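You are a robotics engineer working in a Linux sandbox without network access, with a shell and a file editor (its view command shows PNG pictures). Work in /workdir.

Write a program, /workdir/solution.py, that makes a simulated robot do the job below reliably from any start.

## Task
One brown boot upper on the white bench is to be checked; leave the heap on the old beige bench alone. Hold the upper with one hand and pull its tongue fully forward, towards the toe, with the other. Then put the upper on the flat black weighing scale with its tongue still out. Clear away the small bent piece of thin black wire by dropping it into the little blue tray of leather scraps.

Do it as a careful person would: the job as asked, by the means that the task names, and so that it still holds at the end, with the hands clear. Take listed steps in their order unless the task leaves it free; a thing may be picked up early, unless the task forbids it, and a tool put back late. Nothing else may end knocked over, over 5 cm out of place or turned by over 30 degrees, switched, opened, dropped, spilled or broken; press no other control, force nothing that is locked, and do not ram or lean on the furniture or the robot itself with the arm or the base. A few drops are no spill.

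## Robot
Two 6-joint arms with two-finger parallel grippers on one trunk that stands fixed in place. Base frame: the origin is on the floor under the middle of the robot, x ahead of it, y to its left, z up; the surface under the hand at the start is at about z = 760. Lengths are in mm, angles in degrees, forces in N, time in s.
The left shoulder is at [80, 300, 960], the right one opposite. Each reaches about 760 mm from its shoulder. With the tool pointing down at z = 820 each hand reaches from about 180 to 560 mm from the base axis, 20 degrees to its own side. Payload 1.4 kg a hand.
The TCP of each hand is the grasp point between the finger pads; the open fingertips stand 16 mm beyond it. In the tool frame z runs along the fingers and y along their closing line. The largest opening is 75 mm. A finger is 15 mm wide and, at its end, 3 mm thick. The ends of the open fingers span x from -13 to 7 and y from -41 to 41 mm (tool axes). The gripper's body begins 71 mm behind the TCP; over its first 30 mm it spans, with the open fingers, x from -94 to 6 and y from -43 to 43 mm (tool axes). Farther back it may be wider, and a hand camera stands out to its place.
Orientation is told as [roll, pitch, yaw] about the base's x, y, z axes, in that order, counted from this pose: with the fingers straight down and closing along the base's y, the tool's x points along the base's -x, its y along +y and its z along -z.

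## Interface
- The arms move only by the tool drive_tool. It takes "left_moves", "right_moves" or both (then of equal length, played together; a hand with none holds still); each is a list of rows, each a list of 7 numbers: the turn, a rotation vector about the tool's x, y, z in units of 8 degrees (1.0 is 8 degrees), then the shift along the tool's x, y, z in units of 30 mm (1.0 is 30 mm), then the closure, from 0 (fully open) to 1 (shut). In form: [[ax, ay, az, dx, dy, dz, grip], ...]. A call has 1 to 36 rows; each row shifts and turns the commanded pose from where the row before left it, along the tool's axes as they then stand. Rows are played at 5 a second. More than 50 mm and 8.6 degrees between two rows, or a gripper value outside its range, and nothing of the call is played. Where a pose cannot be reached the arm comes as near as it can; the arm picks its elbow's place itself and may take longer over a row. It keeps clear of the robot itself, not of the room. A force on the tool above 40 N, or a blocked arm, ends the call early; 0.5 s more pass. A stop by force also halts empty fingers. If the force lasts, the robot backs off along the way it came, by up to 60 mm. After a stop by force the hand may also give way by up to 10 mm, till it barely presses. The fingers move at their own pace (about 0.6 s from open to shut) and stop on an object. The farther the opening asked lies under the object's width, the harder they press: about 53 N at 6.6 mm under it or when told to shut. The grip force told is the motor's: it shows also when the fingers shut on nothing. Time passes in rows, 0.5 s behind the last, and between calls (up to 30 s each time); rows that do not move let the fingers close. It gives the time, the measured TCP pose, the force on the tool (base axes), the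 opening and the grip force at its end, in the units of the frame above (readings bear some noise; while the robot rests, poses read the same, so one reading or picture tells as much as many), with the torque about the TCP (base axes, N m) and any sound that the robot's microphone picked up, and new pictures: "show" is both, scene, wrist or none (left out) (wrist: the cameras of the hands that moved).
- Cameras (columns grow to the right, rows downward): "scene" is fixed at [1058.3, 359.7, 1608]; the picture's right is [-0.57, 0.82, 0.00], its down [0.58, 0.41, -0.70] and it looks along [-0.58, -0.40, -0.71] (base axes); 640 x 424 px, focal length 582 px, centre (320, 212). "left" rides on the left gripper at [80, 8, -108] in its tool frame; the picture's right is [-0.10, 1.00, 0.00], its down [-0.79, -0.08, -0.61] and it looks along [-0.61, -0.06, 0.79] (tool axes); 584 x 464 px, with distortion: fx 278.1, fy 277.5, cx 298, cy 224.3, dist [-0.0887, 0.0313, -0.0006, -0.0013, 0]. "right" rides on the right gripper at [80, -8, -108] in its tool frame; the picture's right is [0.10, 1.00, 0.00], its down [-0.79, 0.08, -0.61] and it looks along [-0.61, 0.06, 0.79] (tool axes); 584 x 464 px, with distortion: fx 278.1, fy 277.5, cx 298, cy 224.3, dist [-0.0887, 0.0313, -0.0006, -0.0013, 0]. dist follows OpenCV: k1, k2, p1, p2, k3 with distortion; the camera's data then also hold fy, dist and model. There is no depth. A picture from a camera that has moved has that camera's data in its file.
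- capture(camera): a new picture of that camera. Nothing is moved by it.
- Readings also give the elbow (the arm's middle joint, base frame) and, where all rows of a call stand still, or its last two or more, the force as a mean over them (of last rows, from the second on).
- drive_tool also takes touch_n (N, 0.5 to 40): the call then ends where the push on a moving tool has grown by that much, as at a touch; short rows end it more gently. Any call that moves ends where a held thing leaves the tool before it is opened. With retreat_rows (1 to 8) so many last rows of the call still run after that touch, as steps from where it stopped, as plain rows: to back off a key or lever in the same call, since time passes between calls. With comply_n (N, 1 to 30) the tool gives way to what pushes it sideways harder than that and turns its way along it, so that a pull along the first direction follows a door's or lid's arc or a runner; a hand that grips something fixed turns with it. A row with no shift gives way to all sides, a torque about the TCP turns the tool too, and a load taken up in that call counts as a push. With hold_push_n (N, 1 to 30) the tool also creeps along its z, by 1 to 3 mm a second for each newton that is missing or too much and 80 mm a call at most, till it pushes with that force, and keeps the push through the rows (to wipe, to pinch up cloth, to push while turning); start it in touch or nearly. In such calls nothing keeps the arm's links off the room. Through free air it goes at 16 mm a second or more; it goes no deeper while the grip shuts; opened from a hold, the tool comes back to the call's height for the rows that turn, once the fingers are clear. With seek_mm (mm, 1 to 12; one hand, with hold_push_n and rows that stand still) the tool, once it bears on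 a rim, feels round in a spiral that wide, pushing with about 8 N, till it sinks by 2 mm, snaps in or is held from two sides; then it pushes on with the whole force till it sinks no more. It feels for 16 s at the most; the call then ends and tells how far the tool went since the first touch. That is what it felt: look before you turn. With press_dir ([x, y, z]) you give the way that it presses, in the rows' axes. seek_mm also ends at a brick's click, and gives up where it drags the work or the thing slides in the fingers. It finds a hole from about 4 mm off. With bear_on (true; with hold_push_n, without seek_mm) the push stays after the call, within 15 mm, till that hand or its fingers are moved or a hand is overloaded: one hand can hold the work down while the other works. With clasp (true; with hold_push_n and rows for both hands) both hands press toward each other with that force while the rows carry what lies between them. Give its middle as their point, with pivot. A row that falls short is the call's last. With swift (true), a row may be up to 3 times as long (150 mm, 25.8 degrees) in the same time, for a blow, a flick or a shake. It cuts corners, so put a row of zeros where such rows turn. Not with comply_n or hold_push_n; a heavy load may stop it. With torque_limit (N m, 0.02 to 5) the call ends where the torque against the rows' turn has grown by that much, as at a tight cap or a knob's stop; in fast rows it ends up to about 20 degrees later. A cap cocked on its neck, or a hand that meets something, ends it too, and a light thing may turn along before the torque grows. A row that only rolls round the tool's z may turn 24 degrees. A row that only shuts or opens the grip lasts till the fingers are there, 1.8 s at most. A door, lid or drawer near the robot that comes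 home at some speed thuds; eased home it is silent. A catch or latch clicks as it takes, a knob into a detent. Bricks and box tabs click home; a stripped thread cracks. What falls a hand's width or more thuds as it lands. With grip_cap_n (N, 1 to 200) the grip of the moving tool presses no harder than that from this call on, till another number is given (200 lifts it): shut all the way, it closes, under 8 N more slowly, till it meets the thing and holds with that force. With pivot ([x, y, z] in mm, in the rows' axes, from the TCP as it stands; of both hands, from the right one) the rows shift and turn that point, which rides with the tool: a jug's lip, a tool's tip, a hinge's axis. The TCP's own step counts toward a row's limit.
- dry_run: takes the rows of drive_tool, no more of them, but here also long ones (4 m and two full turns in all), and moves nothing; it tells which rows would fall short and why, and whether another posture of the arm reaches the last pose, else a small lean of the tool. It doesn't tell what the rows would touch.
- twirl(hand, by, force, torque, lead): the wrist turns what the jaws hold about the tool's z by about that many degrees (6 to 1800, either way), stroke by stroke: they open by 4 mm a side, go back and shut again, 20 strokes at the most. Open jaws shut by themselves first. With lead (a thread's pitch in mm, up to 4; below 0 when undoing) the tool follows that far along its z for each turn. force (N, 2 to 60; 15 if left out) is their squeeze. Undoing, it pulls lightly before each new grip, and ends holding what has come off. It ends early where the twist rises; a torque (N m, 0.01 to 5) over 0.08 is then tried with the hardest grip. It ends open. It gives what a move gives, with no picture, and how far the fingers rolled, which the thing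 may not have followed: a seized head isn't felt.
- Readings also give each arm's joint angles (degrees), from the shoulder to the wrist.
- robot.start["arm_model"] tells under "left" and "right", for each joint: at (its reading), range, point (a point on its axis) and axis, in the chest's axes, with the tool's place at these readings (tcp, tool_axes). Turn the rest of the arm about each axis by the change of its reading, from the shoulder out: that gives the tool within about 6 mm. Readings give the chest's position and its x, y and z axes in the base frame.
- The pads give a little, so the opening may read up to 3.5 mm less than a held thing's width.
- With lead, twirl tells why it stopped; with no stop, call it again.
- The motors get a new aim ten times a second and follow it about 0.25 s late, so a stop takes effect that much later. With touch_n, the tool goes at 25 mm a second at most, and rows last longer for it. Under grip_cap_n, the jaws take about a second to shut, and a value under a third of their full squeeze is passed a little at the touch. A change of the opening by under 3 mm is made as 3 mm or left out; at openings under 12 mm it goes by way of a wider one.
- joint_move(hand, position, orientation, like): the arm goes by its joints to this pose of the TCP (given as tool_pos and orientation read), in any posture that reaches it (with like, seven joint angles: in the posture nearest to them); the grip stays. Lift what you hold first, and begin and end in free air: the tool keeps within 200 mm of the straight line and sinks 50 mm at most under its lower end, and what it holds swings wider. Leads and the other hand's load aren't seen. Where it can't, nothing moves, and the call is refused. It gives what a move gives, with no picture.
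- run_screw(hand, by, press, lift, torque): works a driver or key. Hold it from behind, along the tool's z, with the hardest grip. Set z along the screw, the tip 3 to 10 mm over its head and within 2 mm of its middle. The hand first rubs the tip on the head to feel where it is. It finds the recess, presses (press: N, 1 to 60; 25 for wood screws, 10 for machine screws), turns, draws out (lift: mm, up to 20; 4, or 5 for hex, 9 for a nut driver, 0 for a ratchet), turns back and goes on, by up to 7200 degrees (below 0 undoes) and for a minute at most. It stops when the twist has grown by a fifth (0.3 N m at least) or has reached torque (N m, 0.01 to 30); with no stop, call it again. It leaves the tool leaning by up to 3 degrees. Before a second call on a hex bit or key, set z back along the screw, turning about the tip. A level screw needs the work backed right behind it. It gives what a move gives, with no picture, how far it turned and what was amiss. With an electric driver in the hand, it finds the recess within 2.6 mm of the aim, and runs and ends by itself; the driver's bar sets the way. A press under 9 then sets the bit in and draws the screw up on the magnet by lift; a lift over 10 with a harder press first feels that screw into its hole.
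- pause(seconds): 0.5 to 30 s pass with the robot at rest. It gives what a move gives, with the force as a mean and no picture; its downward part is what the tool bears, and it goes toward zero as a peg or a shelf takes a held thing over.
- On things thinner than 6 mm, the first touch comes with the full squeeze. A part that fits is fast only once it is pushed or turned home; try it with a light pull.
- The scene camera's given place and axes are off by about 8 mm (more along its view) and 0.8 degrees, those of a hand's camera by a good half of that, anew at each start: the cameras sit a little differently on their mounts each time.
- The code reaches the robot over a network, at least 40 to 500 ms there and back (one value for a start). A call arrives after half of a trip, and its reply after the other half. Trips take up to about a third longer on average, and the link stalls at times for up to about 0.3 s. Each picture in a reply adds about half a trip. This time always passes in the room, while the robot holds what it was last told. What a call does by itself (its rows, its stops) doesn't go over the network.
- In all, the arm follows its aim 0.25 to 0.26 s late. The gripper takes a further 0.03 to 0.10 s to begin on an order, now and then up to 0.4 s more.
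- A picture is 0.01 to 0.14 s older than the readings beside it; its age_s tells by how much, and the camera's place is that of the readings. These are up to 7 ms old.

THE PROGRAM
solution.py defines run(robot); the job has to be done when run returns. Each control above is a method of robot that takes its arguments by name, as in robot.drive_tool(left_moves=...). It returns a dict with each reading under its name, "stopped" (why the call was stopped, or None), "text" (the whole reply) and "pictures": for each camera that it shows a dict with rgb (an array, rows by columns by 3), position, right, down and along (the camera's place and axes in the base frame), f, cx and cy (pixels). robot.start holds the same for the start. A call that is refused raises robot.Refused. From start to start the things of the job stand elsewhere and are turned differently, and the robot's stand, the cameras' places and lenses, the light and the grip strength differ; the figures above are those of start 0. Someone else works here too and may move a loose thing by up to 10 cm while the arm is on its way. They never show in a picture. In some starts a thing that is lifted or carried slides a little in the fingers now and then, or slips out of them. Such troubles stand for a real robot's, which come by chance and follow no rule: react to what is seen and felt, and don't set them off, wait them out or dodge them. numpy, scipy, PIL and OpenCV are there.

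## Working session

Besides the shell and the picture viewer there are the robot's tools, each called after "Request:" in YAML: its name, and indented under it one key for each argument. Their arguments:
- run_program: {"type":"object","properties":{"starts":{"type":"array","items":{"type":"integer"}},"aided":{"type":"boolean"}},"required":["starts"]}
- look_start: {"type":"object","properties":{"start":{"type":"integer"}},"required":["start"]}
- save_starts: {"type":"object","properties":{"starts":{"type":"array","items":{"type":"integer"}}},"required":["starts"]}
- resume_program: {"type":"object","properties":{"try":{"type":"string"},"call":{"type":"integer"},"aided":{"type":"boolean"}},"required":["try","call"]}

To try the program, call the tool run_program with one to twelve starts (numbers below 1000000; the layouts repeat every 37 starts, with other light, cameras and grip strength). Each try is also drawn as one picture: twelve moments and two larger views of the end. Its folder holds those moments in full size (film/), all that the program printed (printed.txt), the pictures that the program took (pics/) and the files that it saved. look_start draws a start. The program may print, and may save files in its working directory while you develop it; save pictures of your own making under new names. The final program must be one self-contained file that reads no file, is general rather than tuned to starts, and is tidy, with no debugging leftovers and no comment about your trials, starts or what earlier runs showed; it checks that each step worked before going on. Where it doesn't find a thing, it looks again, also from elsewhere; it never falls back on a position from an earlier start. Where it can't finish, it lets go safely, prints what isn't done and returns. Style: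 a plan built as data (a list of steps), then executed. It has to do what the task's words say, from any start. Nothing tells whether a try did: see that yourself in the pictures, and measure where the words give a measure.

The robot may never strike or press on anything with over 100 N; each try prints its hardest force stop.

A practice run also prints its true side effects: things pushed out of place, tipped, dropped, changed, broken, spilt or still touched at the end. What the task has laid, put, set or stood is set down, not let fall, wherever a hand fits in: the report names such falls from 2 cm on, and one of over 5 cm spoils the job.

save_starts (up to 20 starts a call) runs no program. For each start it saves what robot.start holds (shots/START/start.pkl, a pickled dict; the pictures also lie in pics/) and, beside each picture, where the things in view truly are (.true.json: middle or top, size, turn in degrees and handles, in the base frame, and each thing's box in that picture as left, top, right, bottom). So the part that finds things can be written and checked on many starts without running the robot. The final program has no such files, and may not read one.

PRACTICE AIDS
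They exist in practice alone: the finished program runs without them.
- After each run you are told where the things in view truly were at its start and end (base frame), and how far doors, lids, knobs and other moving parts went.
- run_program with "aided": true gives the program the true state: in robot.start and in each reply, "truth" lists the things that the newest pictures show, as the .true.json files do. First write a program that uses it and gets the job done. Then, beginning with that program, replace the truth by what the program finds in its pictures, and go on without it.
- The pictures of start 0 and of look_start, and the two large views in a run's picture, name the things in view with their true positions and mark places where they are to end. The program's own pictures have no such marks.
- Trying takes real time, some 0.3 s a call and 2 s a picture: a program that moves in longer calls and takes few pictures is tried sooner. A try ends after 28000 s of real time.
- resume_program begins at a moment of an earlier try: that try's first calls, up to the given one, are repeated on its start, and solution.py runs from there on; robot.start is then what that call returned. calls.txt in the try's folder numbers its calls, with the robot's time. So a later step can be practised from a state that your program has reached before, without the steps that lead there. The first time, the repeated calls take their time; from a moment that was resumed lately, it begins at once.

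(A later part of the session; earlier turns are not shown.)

```bash
cd /workdir; ls; wc -l src/*.py; cat src/a_geometry.py src/b_shapes.py
```

```text
dev
pics
runs
shots
solution.py
src
start0
viz
  211 src/a_geometry.py
  135 src/b_shapes.py
  348 src/c_vision.py
  194 src/d_planning.py
  107 src/e_moving.py
  146 src/f_world.py
  329 src/g_job.py
 1470 total
"""Check one boot upper, put it on the scale and clear the bent wire away.

The left hand holds the upper by its side wall while the right hand swings the tongue forward.
Things are found by fitting their known shapes to the pictures, and every grasp is aimed with
the camera of the hand that makes it. The job is the list PLAN at the end of this file.

Lengths are in mm, angles in degrees. A pose is a 4 x 4 matrix, in the base frame if nothing
else is said. Most geometry functions also take stacks of arguments.
"""
import copy
from collections import namedtuple

import cv2
import numpy as np
from scipy import ndimage
from scipy.interpolate import CubicSpline
from scipy.spatial import cKDTree
from scipy.spatial.transform import Rotation

# ----------------------------------------------------------------------------------------------
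# Geometry
# ----------------------------------------------------------------------------------------------

BENCH = 760.0
FINGERS_DOWN = np.diag([-1.0, 1.0, -1.0])
MIRROR = np.diag([1.0, -1.0, 1.0, 1.0])
inv = np.linalg.inv


def norm(v):
    return np.linalg.norm(v, axis=-1)


def unit(v):
    return v / (norm(v)[..., None] + 1e-9)


def ramp(x, low, high):
    return np.clip((x - low) / (high - low), 0, 1)


def wrap(angle):
    return (angle + 180) % 360 - 180


def vector(*parts):
    return np.stack(np.broadcast_arrays(*parts), -1).astype(float)


def spin(turn):
    """The rotation matrix of a rotation vector."""
    turn = np.asarray(turn, float)
    flat = Rotation.from_rotvec(np.radians(turn.reshape(-1, 3))).as_matrix()
    return flat.reshape(turn.shape + (3,))


def turn_of(rotation):
    return np.degrees(Rotation.from_matrix(rotation).as_rotvec())


def rot(axis, angle):
    return spin(np.multiply.outer(angle, np.eye(3)["xyz".index(axis)]))


def pose(rotation, position):
    result = np.zeros(np.broadcast_shapes(rotation.shape[:-2], np.shape(position)[:-1]) + (4, 4))
    result[..., :3, :3], result[..., :3, 3], result[..., 3, 3] = rotation, position, 1
    return result


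def planar(x, y, yaw, z=BENCH):
    return pose(rot("z", yaw), vector(x, y, z))


def yaw_of(frame):
    return np.degrees(np.arctan2(frame[..., 1, 0], frame[..., 0, 0]))


def about(point, rotation, shift=0):
    """The motion that turns about a point and then shifts."""
    return pose(rotation, point - rotation @ point + shift)


def place(frame, points):
    return points @ np.swapaxes(frame[..., :3, :3], -1, -2) + frame[..., None, :3, 3]


def shifted(frame, shift):
    return pose(frame[..., :3, :3], frame[..., :3, 3] + shift)


def raised(frame, height):
    return shifted(frame, vector(0, 0, height))


def backed(tool, distance):
    return shifted(tool, -distance * tool[..., :3, 2])


def biased(tool, bias):
    """A pose shifted by the first three numbers of a bias and turned on the spot by the others."""
    return pose(spin(bias[3:]) @ tool[..., :3, :3], tool[..., :3, 3] + bias[:3])


def aim(heading, tilt, roll=0):
    """Fingers tilted from straight down towards a heading, then rolled about themselves."""
    return rot("z", heading) @ rot("y", -tilt) @ rot("z", roll) @ FINGERS_DOWN


def gap(a, b):
    """The distance and the angle between two poses."""
    return norm(a[:3, 3] - b[:3, 3]), norm(turn_of(a[:3, :3].T @ b[:3, :3]))


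def between(a, b, count):
    """So many equal steps from pose a to pose b."""
    share = np.arange(1, count + 1)[:, None] / count
    step = inv(a) @ b
    return a @ pose(spin(share * turn_of(step[:3, :3])), share * step[:3, 3])


def grid(*axes):
    return [a.ravel() for a in np.meshgrid(*axes, indexing="ij")]


def box(x, y, z):
    return vector(*grid(x, y, z))


# ----------------------------------------------------------------------------------------------
# The arms
# ----------------------------------------------------------------------------------------------

SIDE = {"left": 1, "right": -1}
UPPER_ARM, FOREARM, WRIST_LINK, ELBOW_STRAIGHT = 264.0, 252.2, 74.0, 13.8
WRIST = np.array([-44.0, 0.0, -166.3])  # in the tool frame
JOINT_LOW = np.array([-148, -88, 0, -88, 2, -118])
JOINT_HIGH = np.array([173, 118, 175, 88, 178, 118])
FULL_OPENING = 75.0
PALM = box((-94, 8), (-50, 50), (-101, -73))
CAMERA_BODY = box((68, 110), (-26, 26), (-140, -100))


def finger(width, side):
    """The corners of one finger in the tool frame."""
    tip, root = box((-4, 5), (0, 3), (16,)), box((-90, 7), (0, 24), (-71, -61))
    return (np.r_[tip, root] + [0, width / 2, 0]) * [1, side, 1]


def arm_base(hand):
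    return np.array([60.0, 300.0 * SIDE[hand], 960.0])


def joints_for(hand, tool):
    """The joint angles for a tool pose, and how many degrees of margin they leave."""
    side = SIDE[hand]
    wrist = tool[..., :3, :3] @ WRIST + tool[..., :3, 3] - arm_base(hand)
    heading = np.degrees(np.arctan2(wrist[..., 1], wrist[..., 0]))
    m = rot("z", -heading) @ tool[..., :3, :3] @ FINGERS_DOWN
    pitch = np.arctan2(m[..., 0, 2], m[..., 2, 2])
    lean = np.degrees(-np.arcsin(np.clip(m[..., 1, 2], -1, 1)))
    roll = np.degrees(np.arctan2(m[..., 1, 0], m[..., 1, 1]))
    out = norm(wrist[..., :2]) - 20 + WRIST_LINK * np.sin(pitch)
    up = wrist[..., 2] + WRIST_LINK * np.cos(pitch)
    span = np.hypot(out, up)
    cosine = (span**2 - UPPER_ARM**2 - FOREARM**2) / (2 * UPPER_ARM * FOREARM)
    bend = np.arccos(np.clip(cosine, -1, 1))
    inner = np.arctan2(FOREARM * np.sin(bend), UPPER_ARM + FOREARM * np.cos(bend))
    shoulder, elbow = np.degrees(np.arctan2(out, up) - inner), np.degrees(bend) + ELBOW_STRAIGHT
    flex = np.degrees(pitch) - shoulder - elbow + 180
    joints = vector(-side * heading, shoulder, elbow, flex, 90 + side * lean, side * roll)
    margin = np.minimum(joints - JOINT_LOW, JOINT_HIGH - joints).min(-1)
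    return joints, np.minimum(margin, (UPPER_ARM + FOREARM - span) / 3)


def tool_at(hand, joints):
    """The tool pose for joint angles."""
    side = SIDE[hand]
    swing, shoulder, elbow, flex, lean, roll = np.moveaxis(joints, -1, 0)
    heading, pitch = rot("z", -side * swing), rot("y", flex + shoulder + elbow - 180)
    links = (UPPER_ARM * rot("y", shoulder) + FOREARM * rot("y", shoulder + elbow - ELBOW_STRAIGHT)
             - WRIST_LINK * pitch)[..., 2] + [20, 0, 0]
    wrist = arm_base(hand) + (heading @ links[..., None])[..., 0]
    turn = heading @ pitch @ rot("x", side * (lean - 90)) @ rot("z", side * roll) @ FINGERS_DOWN
    return pose(turn, wrist - turn @ WRIST)


def ease(hand, *tools):
    """The least joint margin over some tool poses: below zero, one is out of reach."""
    return np.min([joints_for(hand, tool)[1] for tool in tools], axis=0)


def read_tool(readings, hand):
    turn = Rotation.from_euler("xyz", readings[hand + "_orientation"], degrees=True).as_matrix()
    return pose(turn @ FINGERS_DOWN, readings[hand + "_tool_pos"])


def arm_hulls(readings, hand, with_links):
    """Convex clouds of points that together enclose a hand and, if asked for, its arm."""
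    tool, width = read_tool(readings, hand), readings[hand + "_width"]
    hulls = [place(tool, part) for part in (finger(width, 1), finger(width, -1), PALM)]
    if with_links:
        ball = unit(box((-1, 0, 1), (-1, 0, 1), (-1, 0, 1)))
        wrist, elbow = place(tool, WRIST[None]), readings[hand + "_elbow"]
        hulls += [np.r_[arm_base(hand) + 70 * ball, elbow + 60 * ball],
                  np.r_[elbow + 60 * ball, wrist + 85 * ball],
                  np.r_[wrist + 60 * ball, hulls[-1]],
                  np.r_[wrist + 15 * ball, place(tool, CAMERA_BODY)]]
    return hulls


# ----------------------------------------------------------------------------------------------
# The shapes of the things, each in its own frame with the origin on the surface it stands on
# ----------------------------------------------------------------------------------------------

LIGHT, DARK, BROWN, BLUE, GLOSSY, MIXED = range(6)
Mesh = namedtuple("Mesh", "quads colours")

# The upper, toe towards +x: six rings of 24 points from the welt up to the opening.
BOOT_RINGS = """
    137,7,31 130,30,30 110,48,25 81,52,21 49,52,18 17,50,18 -16,46,19 -49,42,18
    -77,43,18 -102,42,20 -122,35,19 -137,20,18 -142,0,19 -136,-21,19 -121,-36,21 -101,-43,20
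    -77,-46,17 -50,-45,14 -18,-45,14 15,-49,14 47,-52,15 80,-48,18 109,-38,21 128,-16,27
    120,5,40 119,26,40 101,45,35 73,51,31 44,51,30 14,50,34 -17,46,40 -48,43,42
    -75,44,40 -100,44,38 -122,35,36 -134,19,36 -139,0,37 -135,-19,36 -121,-34,37 -100,-43,38
    -76,-47,40 -49,-46,40 -19,-46,36 11,-49,31 41,-52,28 70,-50,29 97,-37,34 118,-15,39
    112,4,48 106,23,47 87,38,44 64,45,42 37,44,45 10,47,53 -17,45,61 -44,43,65
    -71,42,61 -97,39,55 -120,32,53 -132,18,53 -137,1,54 -133,-17,54 -120,-31,53 -99,-41,56
    -73,-45,61 -46,-44,64 -19,-45,60 8,-46,51 34,-48,45 60,-47,43 82,-33,45 101,-14,47
    91,2,50 86,17,48 72,29,48 52,38,52 30,38,58 6,39,67 -18,40,80 -42,42,88
    -69,38,84 -96,35,76 -118,29,71 -129,16,70 -138,1,74 -131,-14,73 -119,-28,74 -97,-36,77
    -71,-40,84 -44,-42,88 -19,-40,80 4,-41,67 27,-40,58 49,-41,55 68,-28,51 83,-12,49
    73,0,52 69,13,53 57,22,54 40,29,60 21,35,71 1,35,83 -18,37,101 -41,37,113
    -68,35,109 -95,32,98 -115,25,90 -127,14,90 -134,0,93 -129,-13,95 -118,-26,95 -97,-33,99
    -70,-35,108 -43,-39,112 -20,-36,101 0,-35,84 20,-36,72 39,-33,64 56,-24,57 67,-11,53
    55,-1,60 52,10,60 42,19,64 28,25,71 11,27,82 -6,29,99 -21,30,124 -41,32,138
    -67,32,133 -92,30,115 -110,22,107 -123,12,109 -128,-1,111 -126,-14,111 -114,-23,109 -96,-29,116
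    -70,-31,130 -43,-33,134 -21,-32,121 -4,-29,98 13,-27,84 30,-25,73 44,-20,64 52,-12,61
"""
# Its black panels, as outlines in the cells of its mesh (round, up).
BOOT_PANELS = (
    "0,0 0,9 14,9 21,1 27,0",
    "143,0 143,9 129,8 122,2 101,1 101,0",
    "32,0 42,0 45,6 51,8 59,10 65,16 68,16 71,20 70,22 55,23 55,27 89,27 85,23 74,22 73,19 83,11"
    " 89,9 95,9 99,6 101,0",
    "45,6 36,15 32,21 32,24 28,27 33,27 33,23 35,21 35,19 42,13 51,8",
    "95,9 101,12 108,18 112,27 115,27 107,14 99,6",
)
# Its tongue when upright: six rows of five points from the root to the tip.
TONGUE_ROWS = """
    47,-19,59 49,-11,60 50,-2,60 49,8,59 46,19,56
    20,-27,68 26,-15,73 28,-1,74 27,13,72 21,27,67
    -6,-36,89 7,-19,92 12,-1,93 9,17,92 -3,34,89
    -22,-44,115 -4,-22,115 2,0,115 -4,21,116 -19,39,116
    -29,-49,144 -10,-23,144 -4,1,143 -10,24,145 -28,45,145
    -24,-41,166 -12,-19,171 -8,1,169 -11,22,172 -23,42,167
"""
TONGUE_ROOT = np.array([40.6, 0.0, 62.0])
TONGUE_TRAVEL = 75.0
SCALE_HEIGHT, TRAY_HEIGHT = 18.0, 35.0
# The corners of the wire, and the directions in which it can face the bench.
WIRE_CORNERS = "-29,-20,-5 -26,0,-9 -7,5,6 15,9,14 22,2,-9 24,-16,-5"
WIRE_RESTS = ((0, 0, -1), (-0.04, 0.95, -0.3), (0.05, -0.6, 0.8))


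def table(text):
    return np.array([point.split(",") for point in text.split()], float)


def hinge(angle):
    """The tongue's pose in the boot's frame."""
    return about(TONGUE_ROOT, rot("y", angle))


def smooth(points, count, axis, closed=False):
    """So many equal steps of a spline through a net of points."""
    if closed:
        points = np.concatenate([points, points.take([0], axis)], axis)
    knots = np.linspace(0, count, points.shape[axis])
    spline = CubicSpline(knots, points, axis, "periodic" if closed else "natural")
    return spline(np.arange(count + 1))


def skin(net, colours):
    """The mesh over a net of points."""
    quads = np.stack([net[:-1, :-1], net[:-1, 1:], net[1:, 1:], net[1:, :-1]], 2)
    return Mesh(quads.reshape(-1, 4, 3), np.broadcast_to(colours, quads.shape[:2]).ravel())


def merged(meshes):
    return Mesh(*map(np.concatenate, zip(*meshes)))


def outline(length, width, radius, height):
    """A closed, rounded rectangle."""
    corners = []
    for k, (sx, sy) in enumerate(((1, 1), (-1, 1), (-1, -1), (1, -1))):
        centre = [sx * (length / 2 - radius), sy * (width / 2 - radius), height]
        corners.append(centre + radius * rot("z", 90 * k + np.arange(0, 91, 30))[..., 0])
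    sides = [np.linspace(a[-1], b[0], 7)[1:-1] for a, b in zip(corners, np.roll(corners, -1, 0))]
    return np.concatenate([*(part for pair in zip(corners, sides) for part in pair), corners[0][:1]])


def boot_meshes():
    net = smooth(smooth(table(BOOT_RINGS).reshape(6, 24, 3), 28, 0), 144, 1, closed=True)
    inside = [net[-1] * [1, k, 1] - [0, 0, depth] for k, depth in ((0.85, 0), (0.7, 12), (0, 25))]
    colours = np.full((31, 144), BROWN, np.uint8)
    colours[28:] = DARK
    for panel in BOOT_PANELS:
        cv2.fillPoly(colours, [table(panel).astype(np.int32)], DARK)
    body = skin(np.concatenate([net, inside]), colours)

    net = smooth(smooth(table(TONGUE_ROWS).reshape(6, 5, 3), 24, 0), 18, 1)
    padding = np.zeros_like(net)
    padding[1:-1, 1:-1] = 3.5 * unit(np.cross(*np.gradient(net, axis=(1, 0))))[1:-1, 1:-1]
    front, back = np.full((24, 18), BROWN), np.full((24, 18), DARK)
    front[16:, 5:12], back[:4] = DARK, MIXED
    return body, merged([skin(net + padding, front), skin((net - padding)[:, ::-1], back)])


def scale_mesh():
    top = [outline(220 * k, 170 * k, 16 * k, SCALE_HEIGHT) for k in np.linspace(1, 0, 8)]
    foot = [outline(190, 145, 14, 1), outline(190, 145, 14, 12), outline(220, 170, 16, 13)]
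    return skin(np.array(foot + top), GLOSSY)


def tray_mesh():
    rings = ((88, 118, 10, 0), (89, 119, 10, 18), (90, 120, 11, 35), (85, 115, 9, 35),
             (84, 114, 8, 18), (84, 114, 8, 3), (70, 104, 6, 3), (35, 52, 3, 3), (0, 0, 0, 3))
    colours = np.array([BLUE] * 6 + [MIXED] * 2)[:, None]
    return skin(np.array([outline(*ring) for ring in rings]), colours)


def halo(length, width, height):
    """The band of bare bench that is seen round a thing."""
    return skin(np.array([outline(length + k, width + k, 20, height) for k in (70, 45, 20)]), LIGHT)


def wire_points(rest):
    """Points along the wire, lying in one of its ways, with its middle over the origin."""
    corners = table(WIRE_CORNERS)
    corners = Rotation.align_vectors([(0, 0, -1)], [rest])[0].apply(corners)
    corners[:, 2] += 1.5 - corners[:, 2].min()
    return np.concatenate([np.linspace(a, b, 9)[1:] for a, b in zip(corners, corners[1:])])
```

```bash
cd /workdir; cat src/c_vision.py
```

```text
# ----------------------------------------------------------------------------------------------
# Seeing
#
# A guess about a thing is ten numbers: its x, y and yaw, the angle of its tongue if it has one,
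# and the bias of the hand that looks at it (a shift, then a turn about the TCP).
# ----------------------------------------------------------------------------------------------

WORK_AREA = np.array([[280, -420], [950, 420]])
# What a pixel's being light, dark, brown, blue or dim says for each colour of a mesh.
EVIDENCE = np.array([[0, -0.5, -0.5, -1, -0.5],
                     [-1, 0.6, 0, -1, 0],
                     [-1, 0, 1, -1, 0],
                     [-1, -0.5, 0, 1, 0],
                     [-0.3, -0.3, -1, -1, 1],
                     [-0.2, 0, 1.5, 0.3, 0]], np.float32)
# The ways in which a hand's camera may sit off its given place, and what it sees of a finger.
MOUNT_ERRORS = box(np.arange(-11, 12), np.arange(-11, 12), np.arange(-14, 15, 2))
FINGER_OUTLINE = "-29,0,-19 -17.4,0,1 3,0,17 5,3,17 6,5.4,1 6,9.6,-19"
Sight = namedtuple("Sight", "thing guess quality")


def in_work_area(points):
    return ((points[..., :2] > WORK_AREA[0]) & (points[..., :2] < WORK_AREA[1])).all(-1)


def sample(image, pixels):
    """Interpolated values of an image at a 2-d array of pixels; zero outside it."""
    return cv2.remap(image, np.clip(pixels, -9, 9999).astype(np.float32), None, cv2.INTER_LINEAR)


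class View:
    """One picture, sorted into colours, with the robot's own parts masked."""

    def __init__(self, picture, camera, readings, white=None, mount_error=(0, 0, 0)):
        self.name = camera
        self.given = pose(np.c_[picture["right"], picture["down"], picture["along"]],
                          picture["position"])
        self.frame = self.given @ pose(np.eye(3), mount_error)
        self.focal = np.array([picture["f"], picture.get("fy", picture["f"])], np.float32)
        self.centre = np.array([picture["cx"], picture["cy"]], np.float32)
        self.lens = np.array(picture.get("dist", np.zeros(5)), np.float32)
        self.tool = read_tool(readings, camera) if camera in SIDE else self.frame
        self.width, self.pivot = readings.get(camera + "_width"), self.tool[:3, 3]
        self.size = picture["rgb"].shape[:2]
        self.blurred = {}
        robot = np.any([self.silhouette(hull, 4 if hand == camera else 12) for hand in SIDE
                        for hull in arm_hulls(readings, hand, with_links=hand != camera)], axis=0)
        self.white = self.bench_colour(picture["rgb"], robot) if white is None else white
        self.rgb = cv2.GaussianBlur(picture["rgb"].astype(np.float32), (0, 0), 0.6) / self.white
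        red, blue = self.rgb[..., 0], self.rgb[..., 2]
        warmth = (red - blue) / (red + blue + 0.06)
        brown, blue = ramp(warmth, 0.07, 0.2), ramp(-warmth, 0.15, 0.27)
        grey, level = 1 - brown - blue, self.rgb.mean(2)
        dark, dim = grey * ramp(level, 0.46, 0.3), grey * ramp(level, 0.92, 0.35)
        self.free = (~robot | (grey < 0.1)).astype(np.float32)
        self.colours = np.dstack([grey - dark, dark, brown, blue, dim]) * self.free[..., None]

    def silhouette(self, cloud, slack):
        """The mask of a convex cloud of points, grown by some slack."""
        cloud = (cloud[:, None] + slack * np.r_[np.eye(3), -np.eye(3)]).reshape(-1, 3)
        points, mask = place(inv(self.frame), cloud), np.zeros(self.size, np.uint8)
        if points[:, 2].max() > 20:
            cv2.fillConvexPoly(mask, cv2.convexHull(self.pixels(points).astype(np.int32)), 1)
        return mask > 0

    def without(self, cloud):
        """The same view with something else masked too."""
        view, kept = copy.copy(self), ~self.silhouette(cloud, 8)
        view.free, view.colours, view.blurred = self.free * kept, self.colours * kept[..., None], {}
        return view

    def bench_colour(self, rgb, robot):
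        """The colour of the lit bench, in a picture that shows much of it."""
        rows, columns = grid(*(np.arange(0, n, 6) for n in self.size))
        bench = in_work_area(self.on_level(vector(columns, rows), BENCH)) & ~robot[rows, columns]
        values = rgb[rows, columns][bench if bench.sum() > 50 else slice(None)].astype(np.float32)
        values = values[np.argsort(values.sum(1))]
        return np.median(values[int(0.7 * len(values)):int(0.95 * len(values))], 0) + 1

    def camera(self, bias):
        return about(self.pivot, spin(bias[..., 3:]), bias[..., :3]) @ self.frame

    def pixels(self, points):
        """Where points of the camera's frame show."""
        flat = points[..., :2] / np.maximum(points[..., 2:], 10)
        r2 = np.minimum(flat[..., :1]**2 + flat[..., 1:]**2, 3)
        return flat * (1 + r2 * (self.lens[0] + r2 * self.lens[1])) * self.focal + self.centre

    def rays(self, pixels):
        """The points at depth 1 of the camera's frame that show at these pixels."""
        flat = (pixels - self.centre) / self.focal
        for _ in range(6):
            flat = flat + (pixels - self.pixels(np.c_[flat, np.ones(len(flat))] * 100)) / self.focal
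        return np.c_[flat, np.ones(len(flat))]

    def on_level(self, pixels, height):
        rays, eye = self.rays(pixels) @ self.frame[:3, :3].T, self.frame[:3, 3]
        return eye + rays * (height - eye[2]) / np.minimum(rays[:, 2:], -1e-3)

    def finger_votes(self):
        """For each of MOUNT_ERRORS, how well the open fingers' outline then fits the picture."""
        corners = table(FINGER_OUTLINE) + [0, self.width / 2, 0]
        line = np.concatenate([np.linspace(a, b, 6)[:-1] for a, b in zip(corners, corners[1:])])
        points = place(inv(self.given) @ self.tool, np.array([line, line[::-1] * [1, -1, 1]]))
        out = (unit(np.gradient(self.pixels(points), axis=1))[..., ::-1] * [2, -2]).reshape(-1, 2)
        pixels, level = self.pixels(points.reshape(-1, 3) - MOUNT_ERRORS[:, None]), self.rgb.mean(2)
        step = sample(level, pixels + out) - sample(level, pixels - out)
        return np.sqrt(np.minimum(np.maximum(step, -0.3 * step), 0.4)).mean(1)

    def shows_held_wire(self):
        """Whether something thin and dark sticks out from between the shut fingertips."""
        level = self.rgb.max(2)
        thin = level < 0.6 * cv2.morphologyEx(level, cv2.MORPH_CLOSE, np.ones((13, 13)))
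        pieces = ndimage.label(thin & (self.free > 0), np.ones((3, 3)))[0]
        tips = self.silhouette(place(self.tool, box((-4, 5), (-3, 3), (-5, 16))), 9)
        return np.isin(pieces, pieces[tips & (pieces > 0)]).sum() > 45

    def clutter(self):
        """The places of the work area where something other than bare bench shows."""
        rows, columns = np.nonzero((self.free > 0) & ((self.colours[..., LIGHT] < 0.2)
                                   | (self.rgb[..., 0] - self.rgb[..., 1] > 0.1)))
        spots = self.on_level(vector(columns, rows), BENCH)[:, :2]
        return np.unique(spots[in_work_area(spots)].round(-1), axis=0)

    def map(self, name, blur):
        """The evidence for a mesh colour, or for thin dark lines, blurred by so many pixels."""
        blur = 2**np.round(np.log2(max(blur, 0.5)))
        if (name, blur) not in self.blurred:
            image = self.lines() if name == "lines" else self.colours @ EVIDENCE[name]
            self.blurred[name, blur] = cv2.GaussianBlur(image, (0, 0), blur)
        return self.blurred[name, blur]

    def lines(self):
        """How much darker each pixel is than the bare bench on both sides, a wire's width away."""
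        if "lines" not in self.blurred:
            size = 3 + 2 * round(2.2 * self.focal[0] / max(1.2 * (self.frame[2, 3] - BENCH), 150))
            ground = cv2.morphologyEx(self.rgb, cv2.MORPH_CLOSE, np.ones((size, size)))
            level = ground.mean(2) + 0.01
            darker = (1 - (self.rgb + 0.01) / (ground + 0.01)).min(2)
            darker -= cv2.morphologyEx(darker, cv2.MORPH_OPEN, np.ones((size - 1, size - 1)))
            bare = (level > 0.3) & (np.ptp(ground, axis=2) < 0.2 * level) & (self.free > 0)
            bare = cv2.morphologyEx(bare.astype(np.uint8), cv2.MORPH_OPEN, np.ones((15, 15)))
            thin = np.maximum(darker - 0.03, 0) * cv2.erode(bare, np.ones((3, 3)))
            self.blurred["lines"] = thin / (0.5 + 14 * cv2.GaussianBlur(thin, (0, 0), 1.5 * size))
        return self.blurred["lines"]


class Solid:
    """A thing that is known by its coloured surface."""

    size, leaders, rounds = 200, 6, 7

    def __init__(self, meshes, colour, height, period, around=None):
        self.meshes, self.colour, self.height, self.period = meshes, colour, height, period
        self.patches = []
        for part, mesh in [*enumerate(meshes), *([(0, around)] if around else [])]:
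            stride = 1 + 4 * (len(mesh.quads) > 500) + 6 * (len(mesh.quads) > 2000)
            quads, colours = mesh.quads[::stride], mesh.colours[::stride]
            areas = stride * np.cross(quads[:, 2] - quads[:, 0], quads[:, 3] - quads[:, 1]) / 2
            self.patches += [(part, c, quads[colours == c].mean(1), areas[colours == c])
                             for c in np.unique(colours)]

    def parts(self, view, guess, level):
        """The poses of its parts in the camera's frame."""
        x, y, yaw, angle = np.moveaxis(guess[..., :4], -1, 0)
        body = inv(view.camera(guess[..., 4:])) @ planar(x, y, yaw, level)
        return [body] + [body @ hinge(angle) for _ in self.meshes[1:]]

    def hints(self, view):
        return view.colours[..., self.colour] > 0.7

    def score(self, view, guesses, level, blur):
        """The evidence inside its silhouette, in square pixels, for each guess."""
        total, parts = 0, self.parts(view, guesses, level)
        for part, colour, centres, areas in self.patches:
            eye = inv(parts[part])[:, :3, 3]
            facing = np.maximum(eye @ areas.T - (centres * areas).sum(1), 0).astype(np.float32)
            points = place(parts[part].astype(np.float32), centres.astype(np.float32))
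            weight = facing * (points[..., 2] > 30) / np.einsum("ijk,ijk->ij", points, points)**1.5
            total = total + (weight * sample(view.map(colour, blur), view.pixels(points))).sum(1)
        return total * view.focal[0]**2

    def edges(self, view, parts):
        """The visible colour borders: pixels, normals, colours inside and outside, 3-d points."""
        quads = np.concatenate([place(p, mesh.quads) for p, mesh in zip(parts, self.meshes)])
        centres = quads.mean(1)
        normals = np.cross(quads[:, 2] - quads[:, 0], quads[:, 3] - quads[:, 1])
        drawn = ((normals * centres).sum(1) < 0) & (norm(quads[..., :2]) < 2 * quads[..., 2]).all(1)
        order = np.flatnonzero(drawn)[np.argsort(-norm(centres[drawn]))]
        faces = np.full((2 * view.size[0], 2 * view.size[1]), -1, np.int32)
        for index, corners in zip(order.tolist(), (32 * view.pixels(quads[order]) + 8).astype("i")):
            cv2.fillConvexPoly(faces, corners, index, 8, 4)
        colour = np.append(merged(self.meshes).colours, -1).astype(np.int8)
        depth = np.append(centres[:, 2], np.inf)

        found = [np.zeros((0, 7))]
        for inner in set(colour.tolist()) & {DARK, BROWN, BLUE, GLOSSY}:
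            region = (colour[faces] == inner).astype(np.uint8)
            for line in cv2.findContours(region, cv2.RETR_LIST, cv2.CHAIN_APPROX_NONE)[0]:
                if len(line) < 20:
                    continue
                line = ndimage.gaussian_filter1d(line[:, 0].astype(float), 4, 0, mode="wrap")
                out = unit(np.roll(line, -4, 0) - np.roll(line, 4, 0))[::6, ::-1] * [-1, 1]
                across = line[::6] + np.multiply.outer([-5, -3, 3, 5], out)
                face = ndimage.map_coordinates(faces, across.T[::-1], order=0, cval=-1).T
                outer = colour[face[2]]
                clean = (colour[face] == vector(inner, inner, outer, outer).T).all(0) & (outer < inner)
                front = np.where(depth[face[1]] <= depth[face[2]], face[1], face[2])
                found.append(np.c_[line[::6] / 2 - 0.25, out, 0 * outer + inner, outer, front][clean])
        found = np.concatenate(found)
        found = found[::len(found) // 700 + 1]
        inner, outer, face = found[:, 4:].astype(int).T
        points = view.rays(found[:, :2]) * depth[face, None]
        return found[:, :2], found[:, 2:4], inner, outer, points, face >= len(self.meshes[0].quads)

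    @staticmethod
    def match(view, pixels, normals, inner, outer, reach):
        """For each border: how far along its normal it lies in the picture, and how clearly."""
        steps, each = np.arange(-reach - 3, reach + 4), np.arange(len(pixels))
        track = pixels[:, None] + steps[:, None] * normals[:, None]
        colours, free = sample(view.colours, track), sample(view.free, track) > 0.99
        inside = colours[each, :, inner] * free
        outside = np.where(outer[:, None] < 0, 1 - inside, colours[each, :, outer]) * free
        window = np.array([0.25, 0.35, 0.4, 0, 0, 0, 0])
        clear = (ndimage.correlate1d(inside, window) * ndimage.correlate1d(outside, window[::-1]))
        best = 3 + np.argmax((clear * (1 - 0.35 * abs(steps) / reach))[:, 3:-3], 1)
        near = each[:, None], best[:, None] + np.arange(-2, 3)
        share = (inside[near] / (inside[near] + outside[near] + 1e-3)).sum(1)
        offset = steps[best] + np.clip(share - 2.5, -1.5, 1.5)
        return offset, clear[each, best], free[:, reach:reach + 7].all(1)

    def refine(self, view, guess, level, prior, doubt):
        """Pull its borders onto the picture's. The quality is the share that comes to match."""
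        for reach in (18, 10, 5, 3):
            parts = self.parts(view, guess, level)
            pixels, normals, inner, outer, points, hinged = self.edges(view, parts)
            if len(pixels) < 20:
                return Sight(self, guess, 0.0)
            offset, clear, free = self.match(view, pixels, normals, inner, outer, reach)
            trust = clear * (clear > 0.25) * free
            probes = self.parts(view, guess + 0.05 * np.eye(10), level)
            moved = np.where(hinged[:, None], place(probes[-1] @ inv(parts[-1]), points),
                             place(probes[0] @ inv(parts[0]), points))
            slope = ((view.pixels(moved) - view.pixels(points)) * normals).sum(2).T / 0.05
            step = np.zeros(10)
            for tolerance in np.geomspace(0.7 * reach, max(1, reach / 5), 6):
                miss = slope @ step - offset
                weight = trust / (1 + (miss / tolerance)**2)**2 / max(2, tolerance)**2 / 2
                step -= np.linalg.solve(slope.T @ (slope * weight[:, None]) + np.diag(doubt**-2.0),
                                        slope.T @ (weight * miss) + (guess + step - prior) / doubt**2)
            guess = guess + step
        matched = (abs(slope @ step - offset) < 2) & (trust > 0)
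        return Sight(self, guess, matched.sum() / (free.sum() + 20))


class Wire:
    """The bent wire, lying in one of its ways: known as a thin dark line."""

    size, leaders, rounds, height, period = 60, 18, 10, 10.0, 360

    def __init__(self, rest):
        self.points = wire_points(rest)

    @staticmethod
    def hints(view):
        return (view.lines() > 0.08) & (view.map(LIGHT, 8) > -0.2)

    def track(self, view, guesses, level):
        x, y, yaw = guesses[:, :3].T
        frames = inv(view.camera(guesses[:, 4:])) @ planar(x, y, yaw, level)
        return view.pixels(place(frames, self.points))

    def score(self, view, guesses, level, blur):
        """How dark its five stretches are, the palest counting most."""
        dark = np.sqrt(sample(view.map("lines", blur), self.track(view, guesses, level)))
        return dark.mean(1) + dark.reshape(-1, 5, 8).mean(2).min(1)

    def refine(self, view, guess, level, prior, doubt):
        """The quality is the share of it that is dark, times the share of the dark that it covers."""
        track = self.track(view, guess[None], level)
        dark = sample(view.map("lines", 0), track)[0]
        line = cv2.polylines(np.zeros(view.size, np.uint8), track.round().astype("i"), False, 1)
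        distance = cv2.distanceTransform(1 - line, cv2.DIST_L2, 3)
        energy = view.map("lines", 0)**2
        covered = energy[distance < 2.5].sum() / (energy[distance < 4 + line.sum() / 7].sum() + 1e-3)
        return Sight(self, guess, ramp(dark, 0.02, max(0.12, 0.6 * np.median(dark))).mean() * covered)


SHAPES = {
    "boot": [Solid(boot_meshes(), BROWN, 75.0, 360)],
    "scale": [Solid([scale_mesh()], GLOSSY, SCALE_HEIGHT, 180, halo(220, 170, SCALE_HEIGHT))],
    "tray": [Solid([tray_mesh()], BLUE, 20.0, 180, halo(90, 120, TRAY_HEIGHT))],
    "wire": [Wire(rest) for rest in WIRE_RESTS],
}


def best_fit(view, thing, starts, level, prior, doubt, chance):
    """Climb from the most promising of many first guesses and return the best sight."""
    distance = np.hypot(np.median(norm(starts[:, :2] - view.frame[:2, 3])), view.frame[2, 3] - level)
    grain = thing.size / 200 * view.focal[0] / distance

    def rate(guesses, blur):
        score = thing.score(view, guesses, level, blur * grain)
        return score - 0.004 * abs(score).max() * (((guesses - prior) / doubt)**2).sum(1)

    def shortlist(guesses, blur, count):
        guesses, chosen = guesses[np.argsort(-rate(guesses, blur))], []
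        while len(guesses) and len(chosen) < count:
            chosen.append(guesses[0])
            apart = guesses - guesses[0]
            turned = abs((apart[:, 2] + 35) % thing.period - 35) > 35
            guesses = guesses[(norm(apart[:, :2]) > 35) | turned]
        return np.array(chosen)

    leaders = shortlist(starts, 10, thing.leaders)
    steps = np.minimum(doubt, [thing.size / 10, thing.size / 10, 12, 12, 8, 8, 8, 2.5, 2.5, 2.5])
    spread = np.tile(np.diag(steps), (len(leaders), 1, 1))
    for blur in np.geomspace(8, 2, thing.rounds):
        tries = leaders[:, None] + chance.standard_normal((len(leaders), 120, len(spread[0]))) @ spread
        scores = rate(tries.reshape(-1, 10), blur).reshape(len(leaders), -1)
        elite = np.take_along_axis(tries, np.argsort(-scores)[:, :16, None], 1)
        change = np.concatenate([0.21 * (elite - leaders[:, None]), 0.5 * spread], 1)
        leaders, spread = elite.mean(1), np.linalg.qr(change, mode="r")
    finalists = shortlist(leaders, 2, thing.leaders // 2)
    return max((thing.refine(view, guess, level, prior, doubt) for guess in finalists),
               key=lambda sight: sight.quality)


def search(view, name, level, prior, doubt, anywhere, chance):
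    """The best sight of a thing, near the prior guess or anywhere in the work area."""
    sights = [Sight(None, prior, 0.0)]
    for thing in SHAPES[name]:
        count = 500 * thing.leaders
        starts = prior + doubt * chance.standard_normal((count, 10)) * chance.random((count, 1))
        if anywhere:
            spots = view.on_level(np.argwhere(thing.hints(view))[:, ::-1], level + thing.height)
            spots = np.unique(spots[in_work_area(spots), :2].round(-1), axis=0)
            if not len(spots):
                continue
            starts = np.tile(prior, (2 * count, 1))
            starts[:, :2] = chance.choice(spots, 2 * count) + chance.normal(0, 8, (2 * count, 2))
            starts[:, 2] = chance.uniform(-180, 180, 2 * count)
        else:
            sights.append(thing.refine(view, prior, level, prior, doubt))
        sights.append(best_fit(view, thing, starts, level, prior, doubt, chance))
    return max(sights, key=lambda sight: sight.quality)
```

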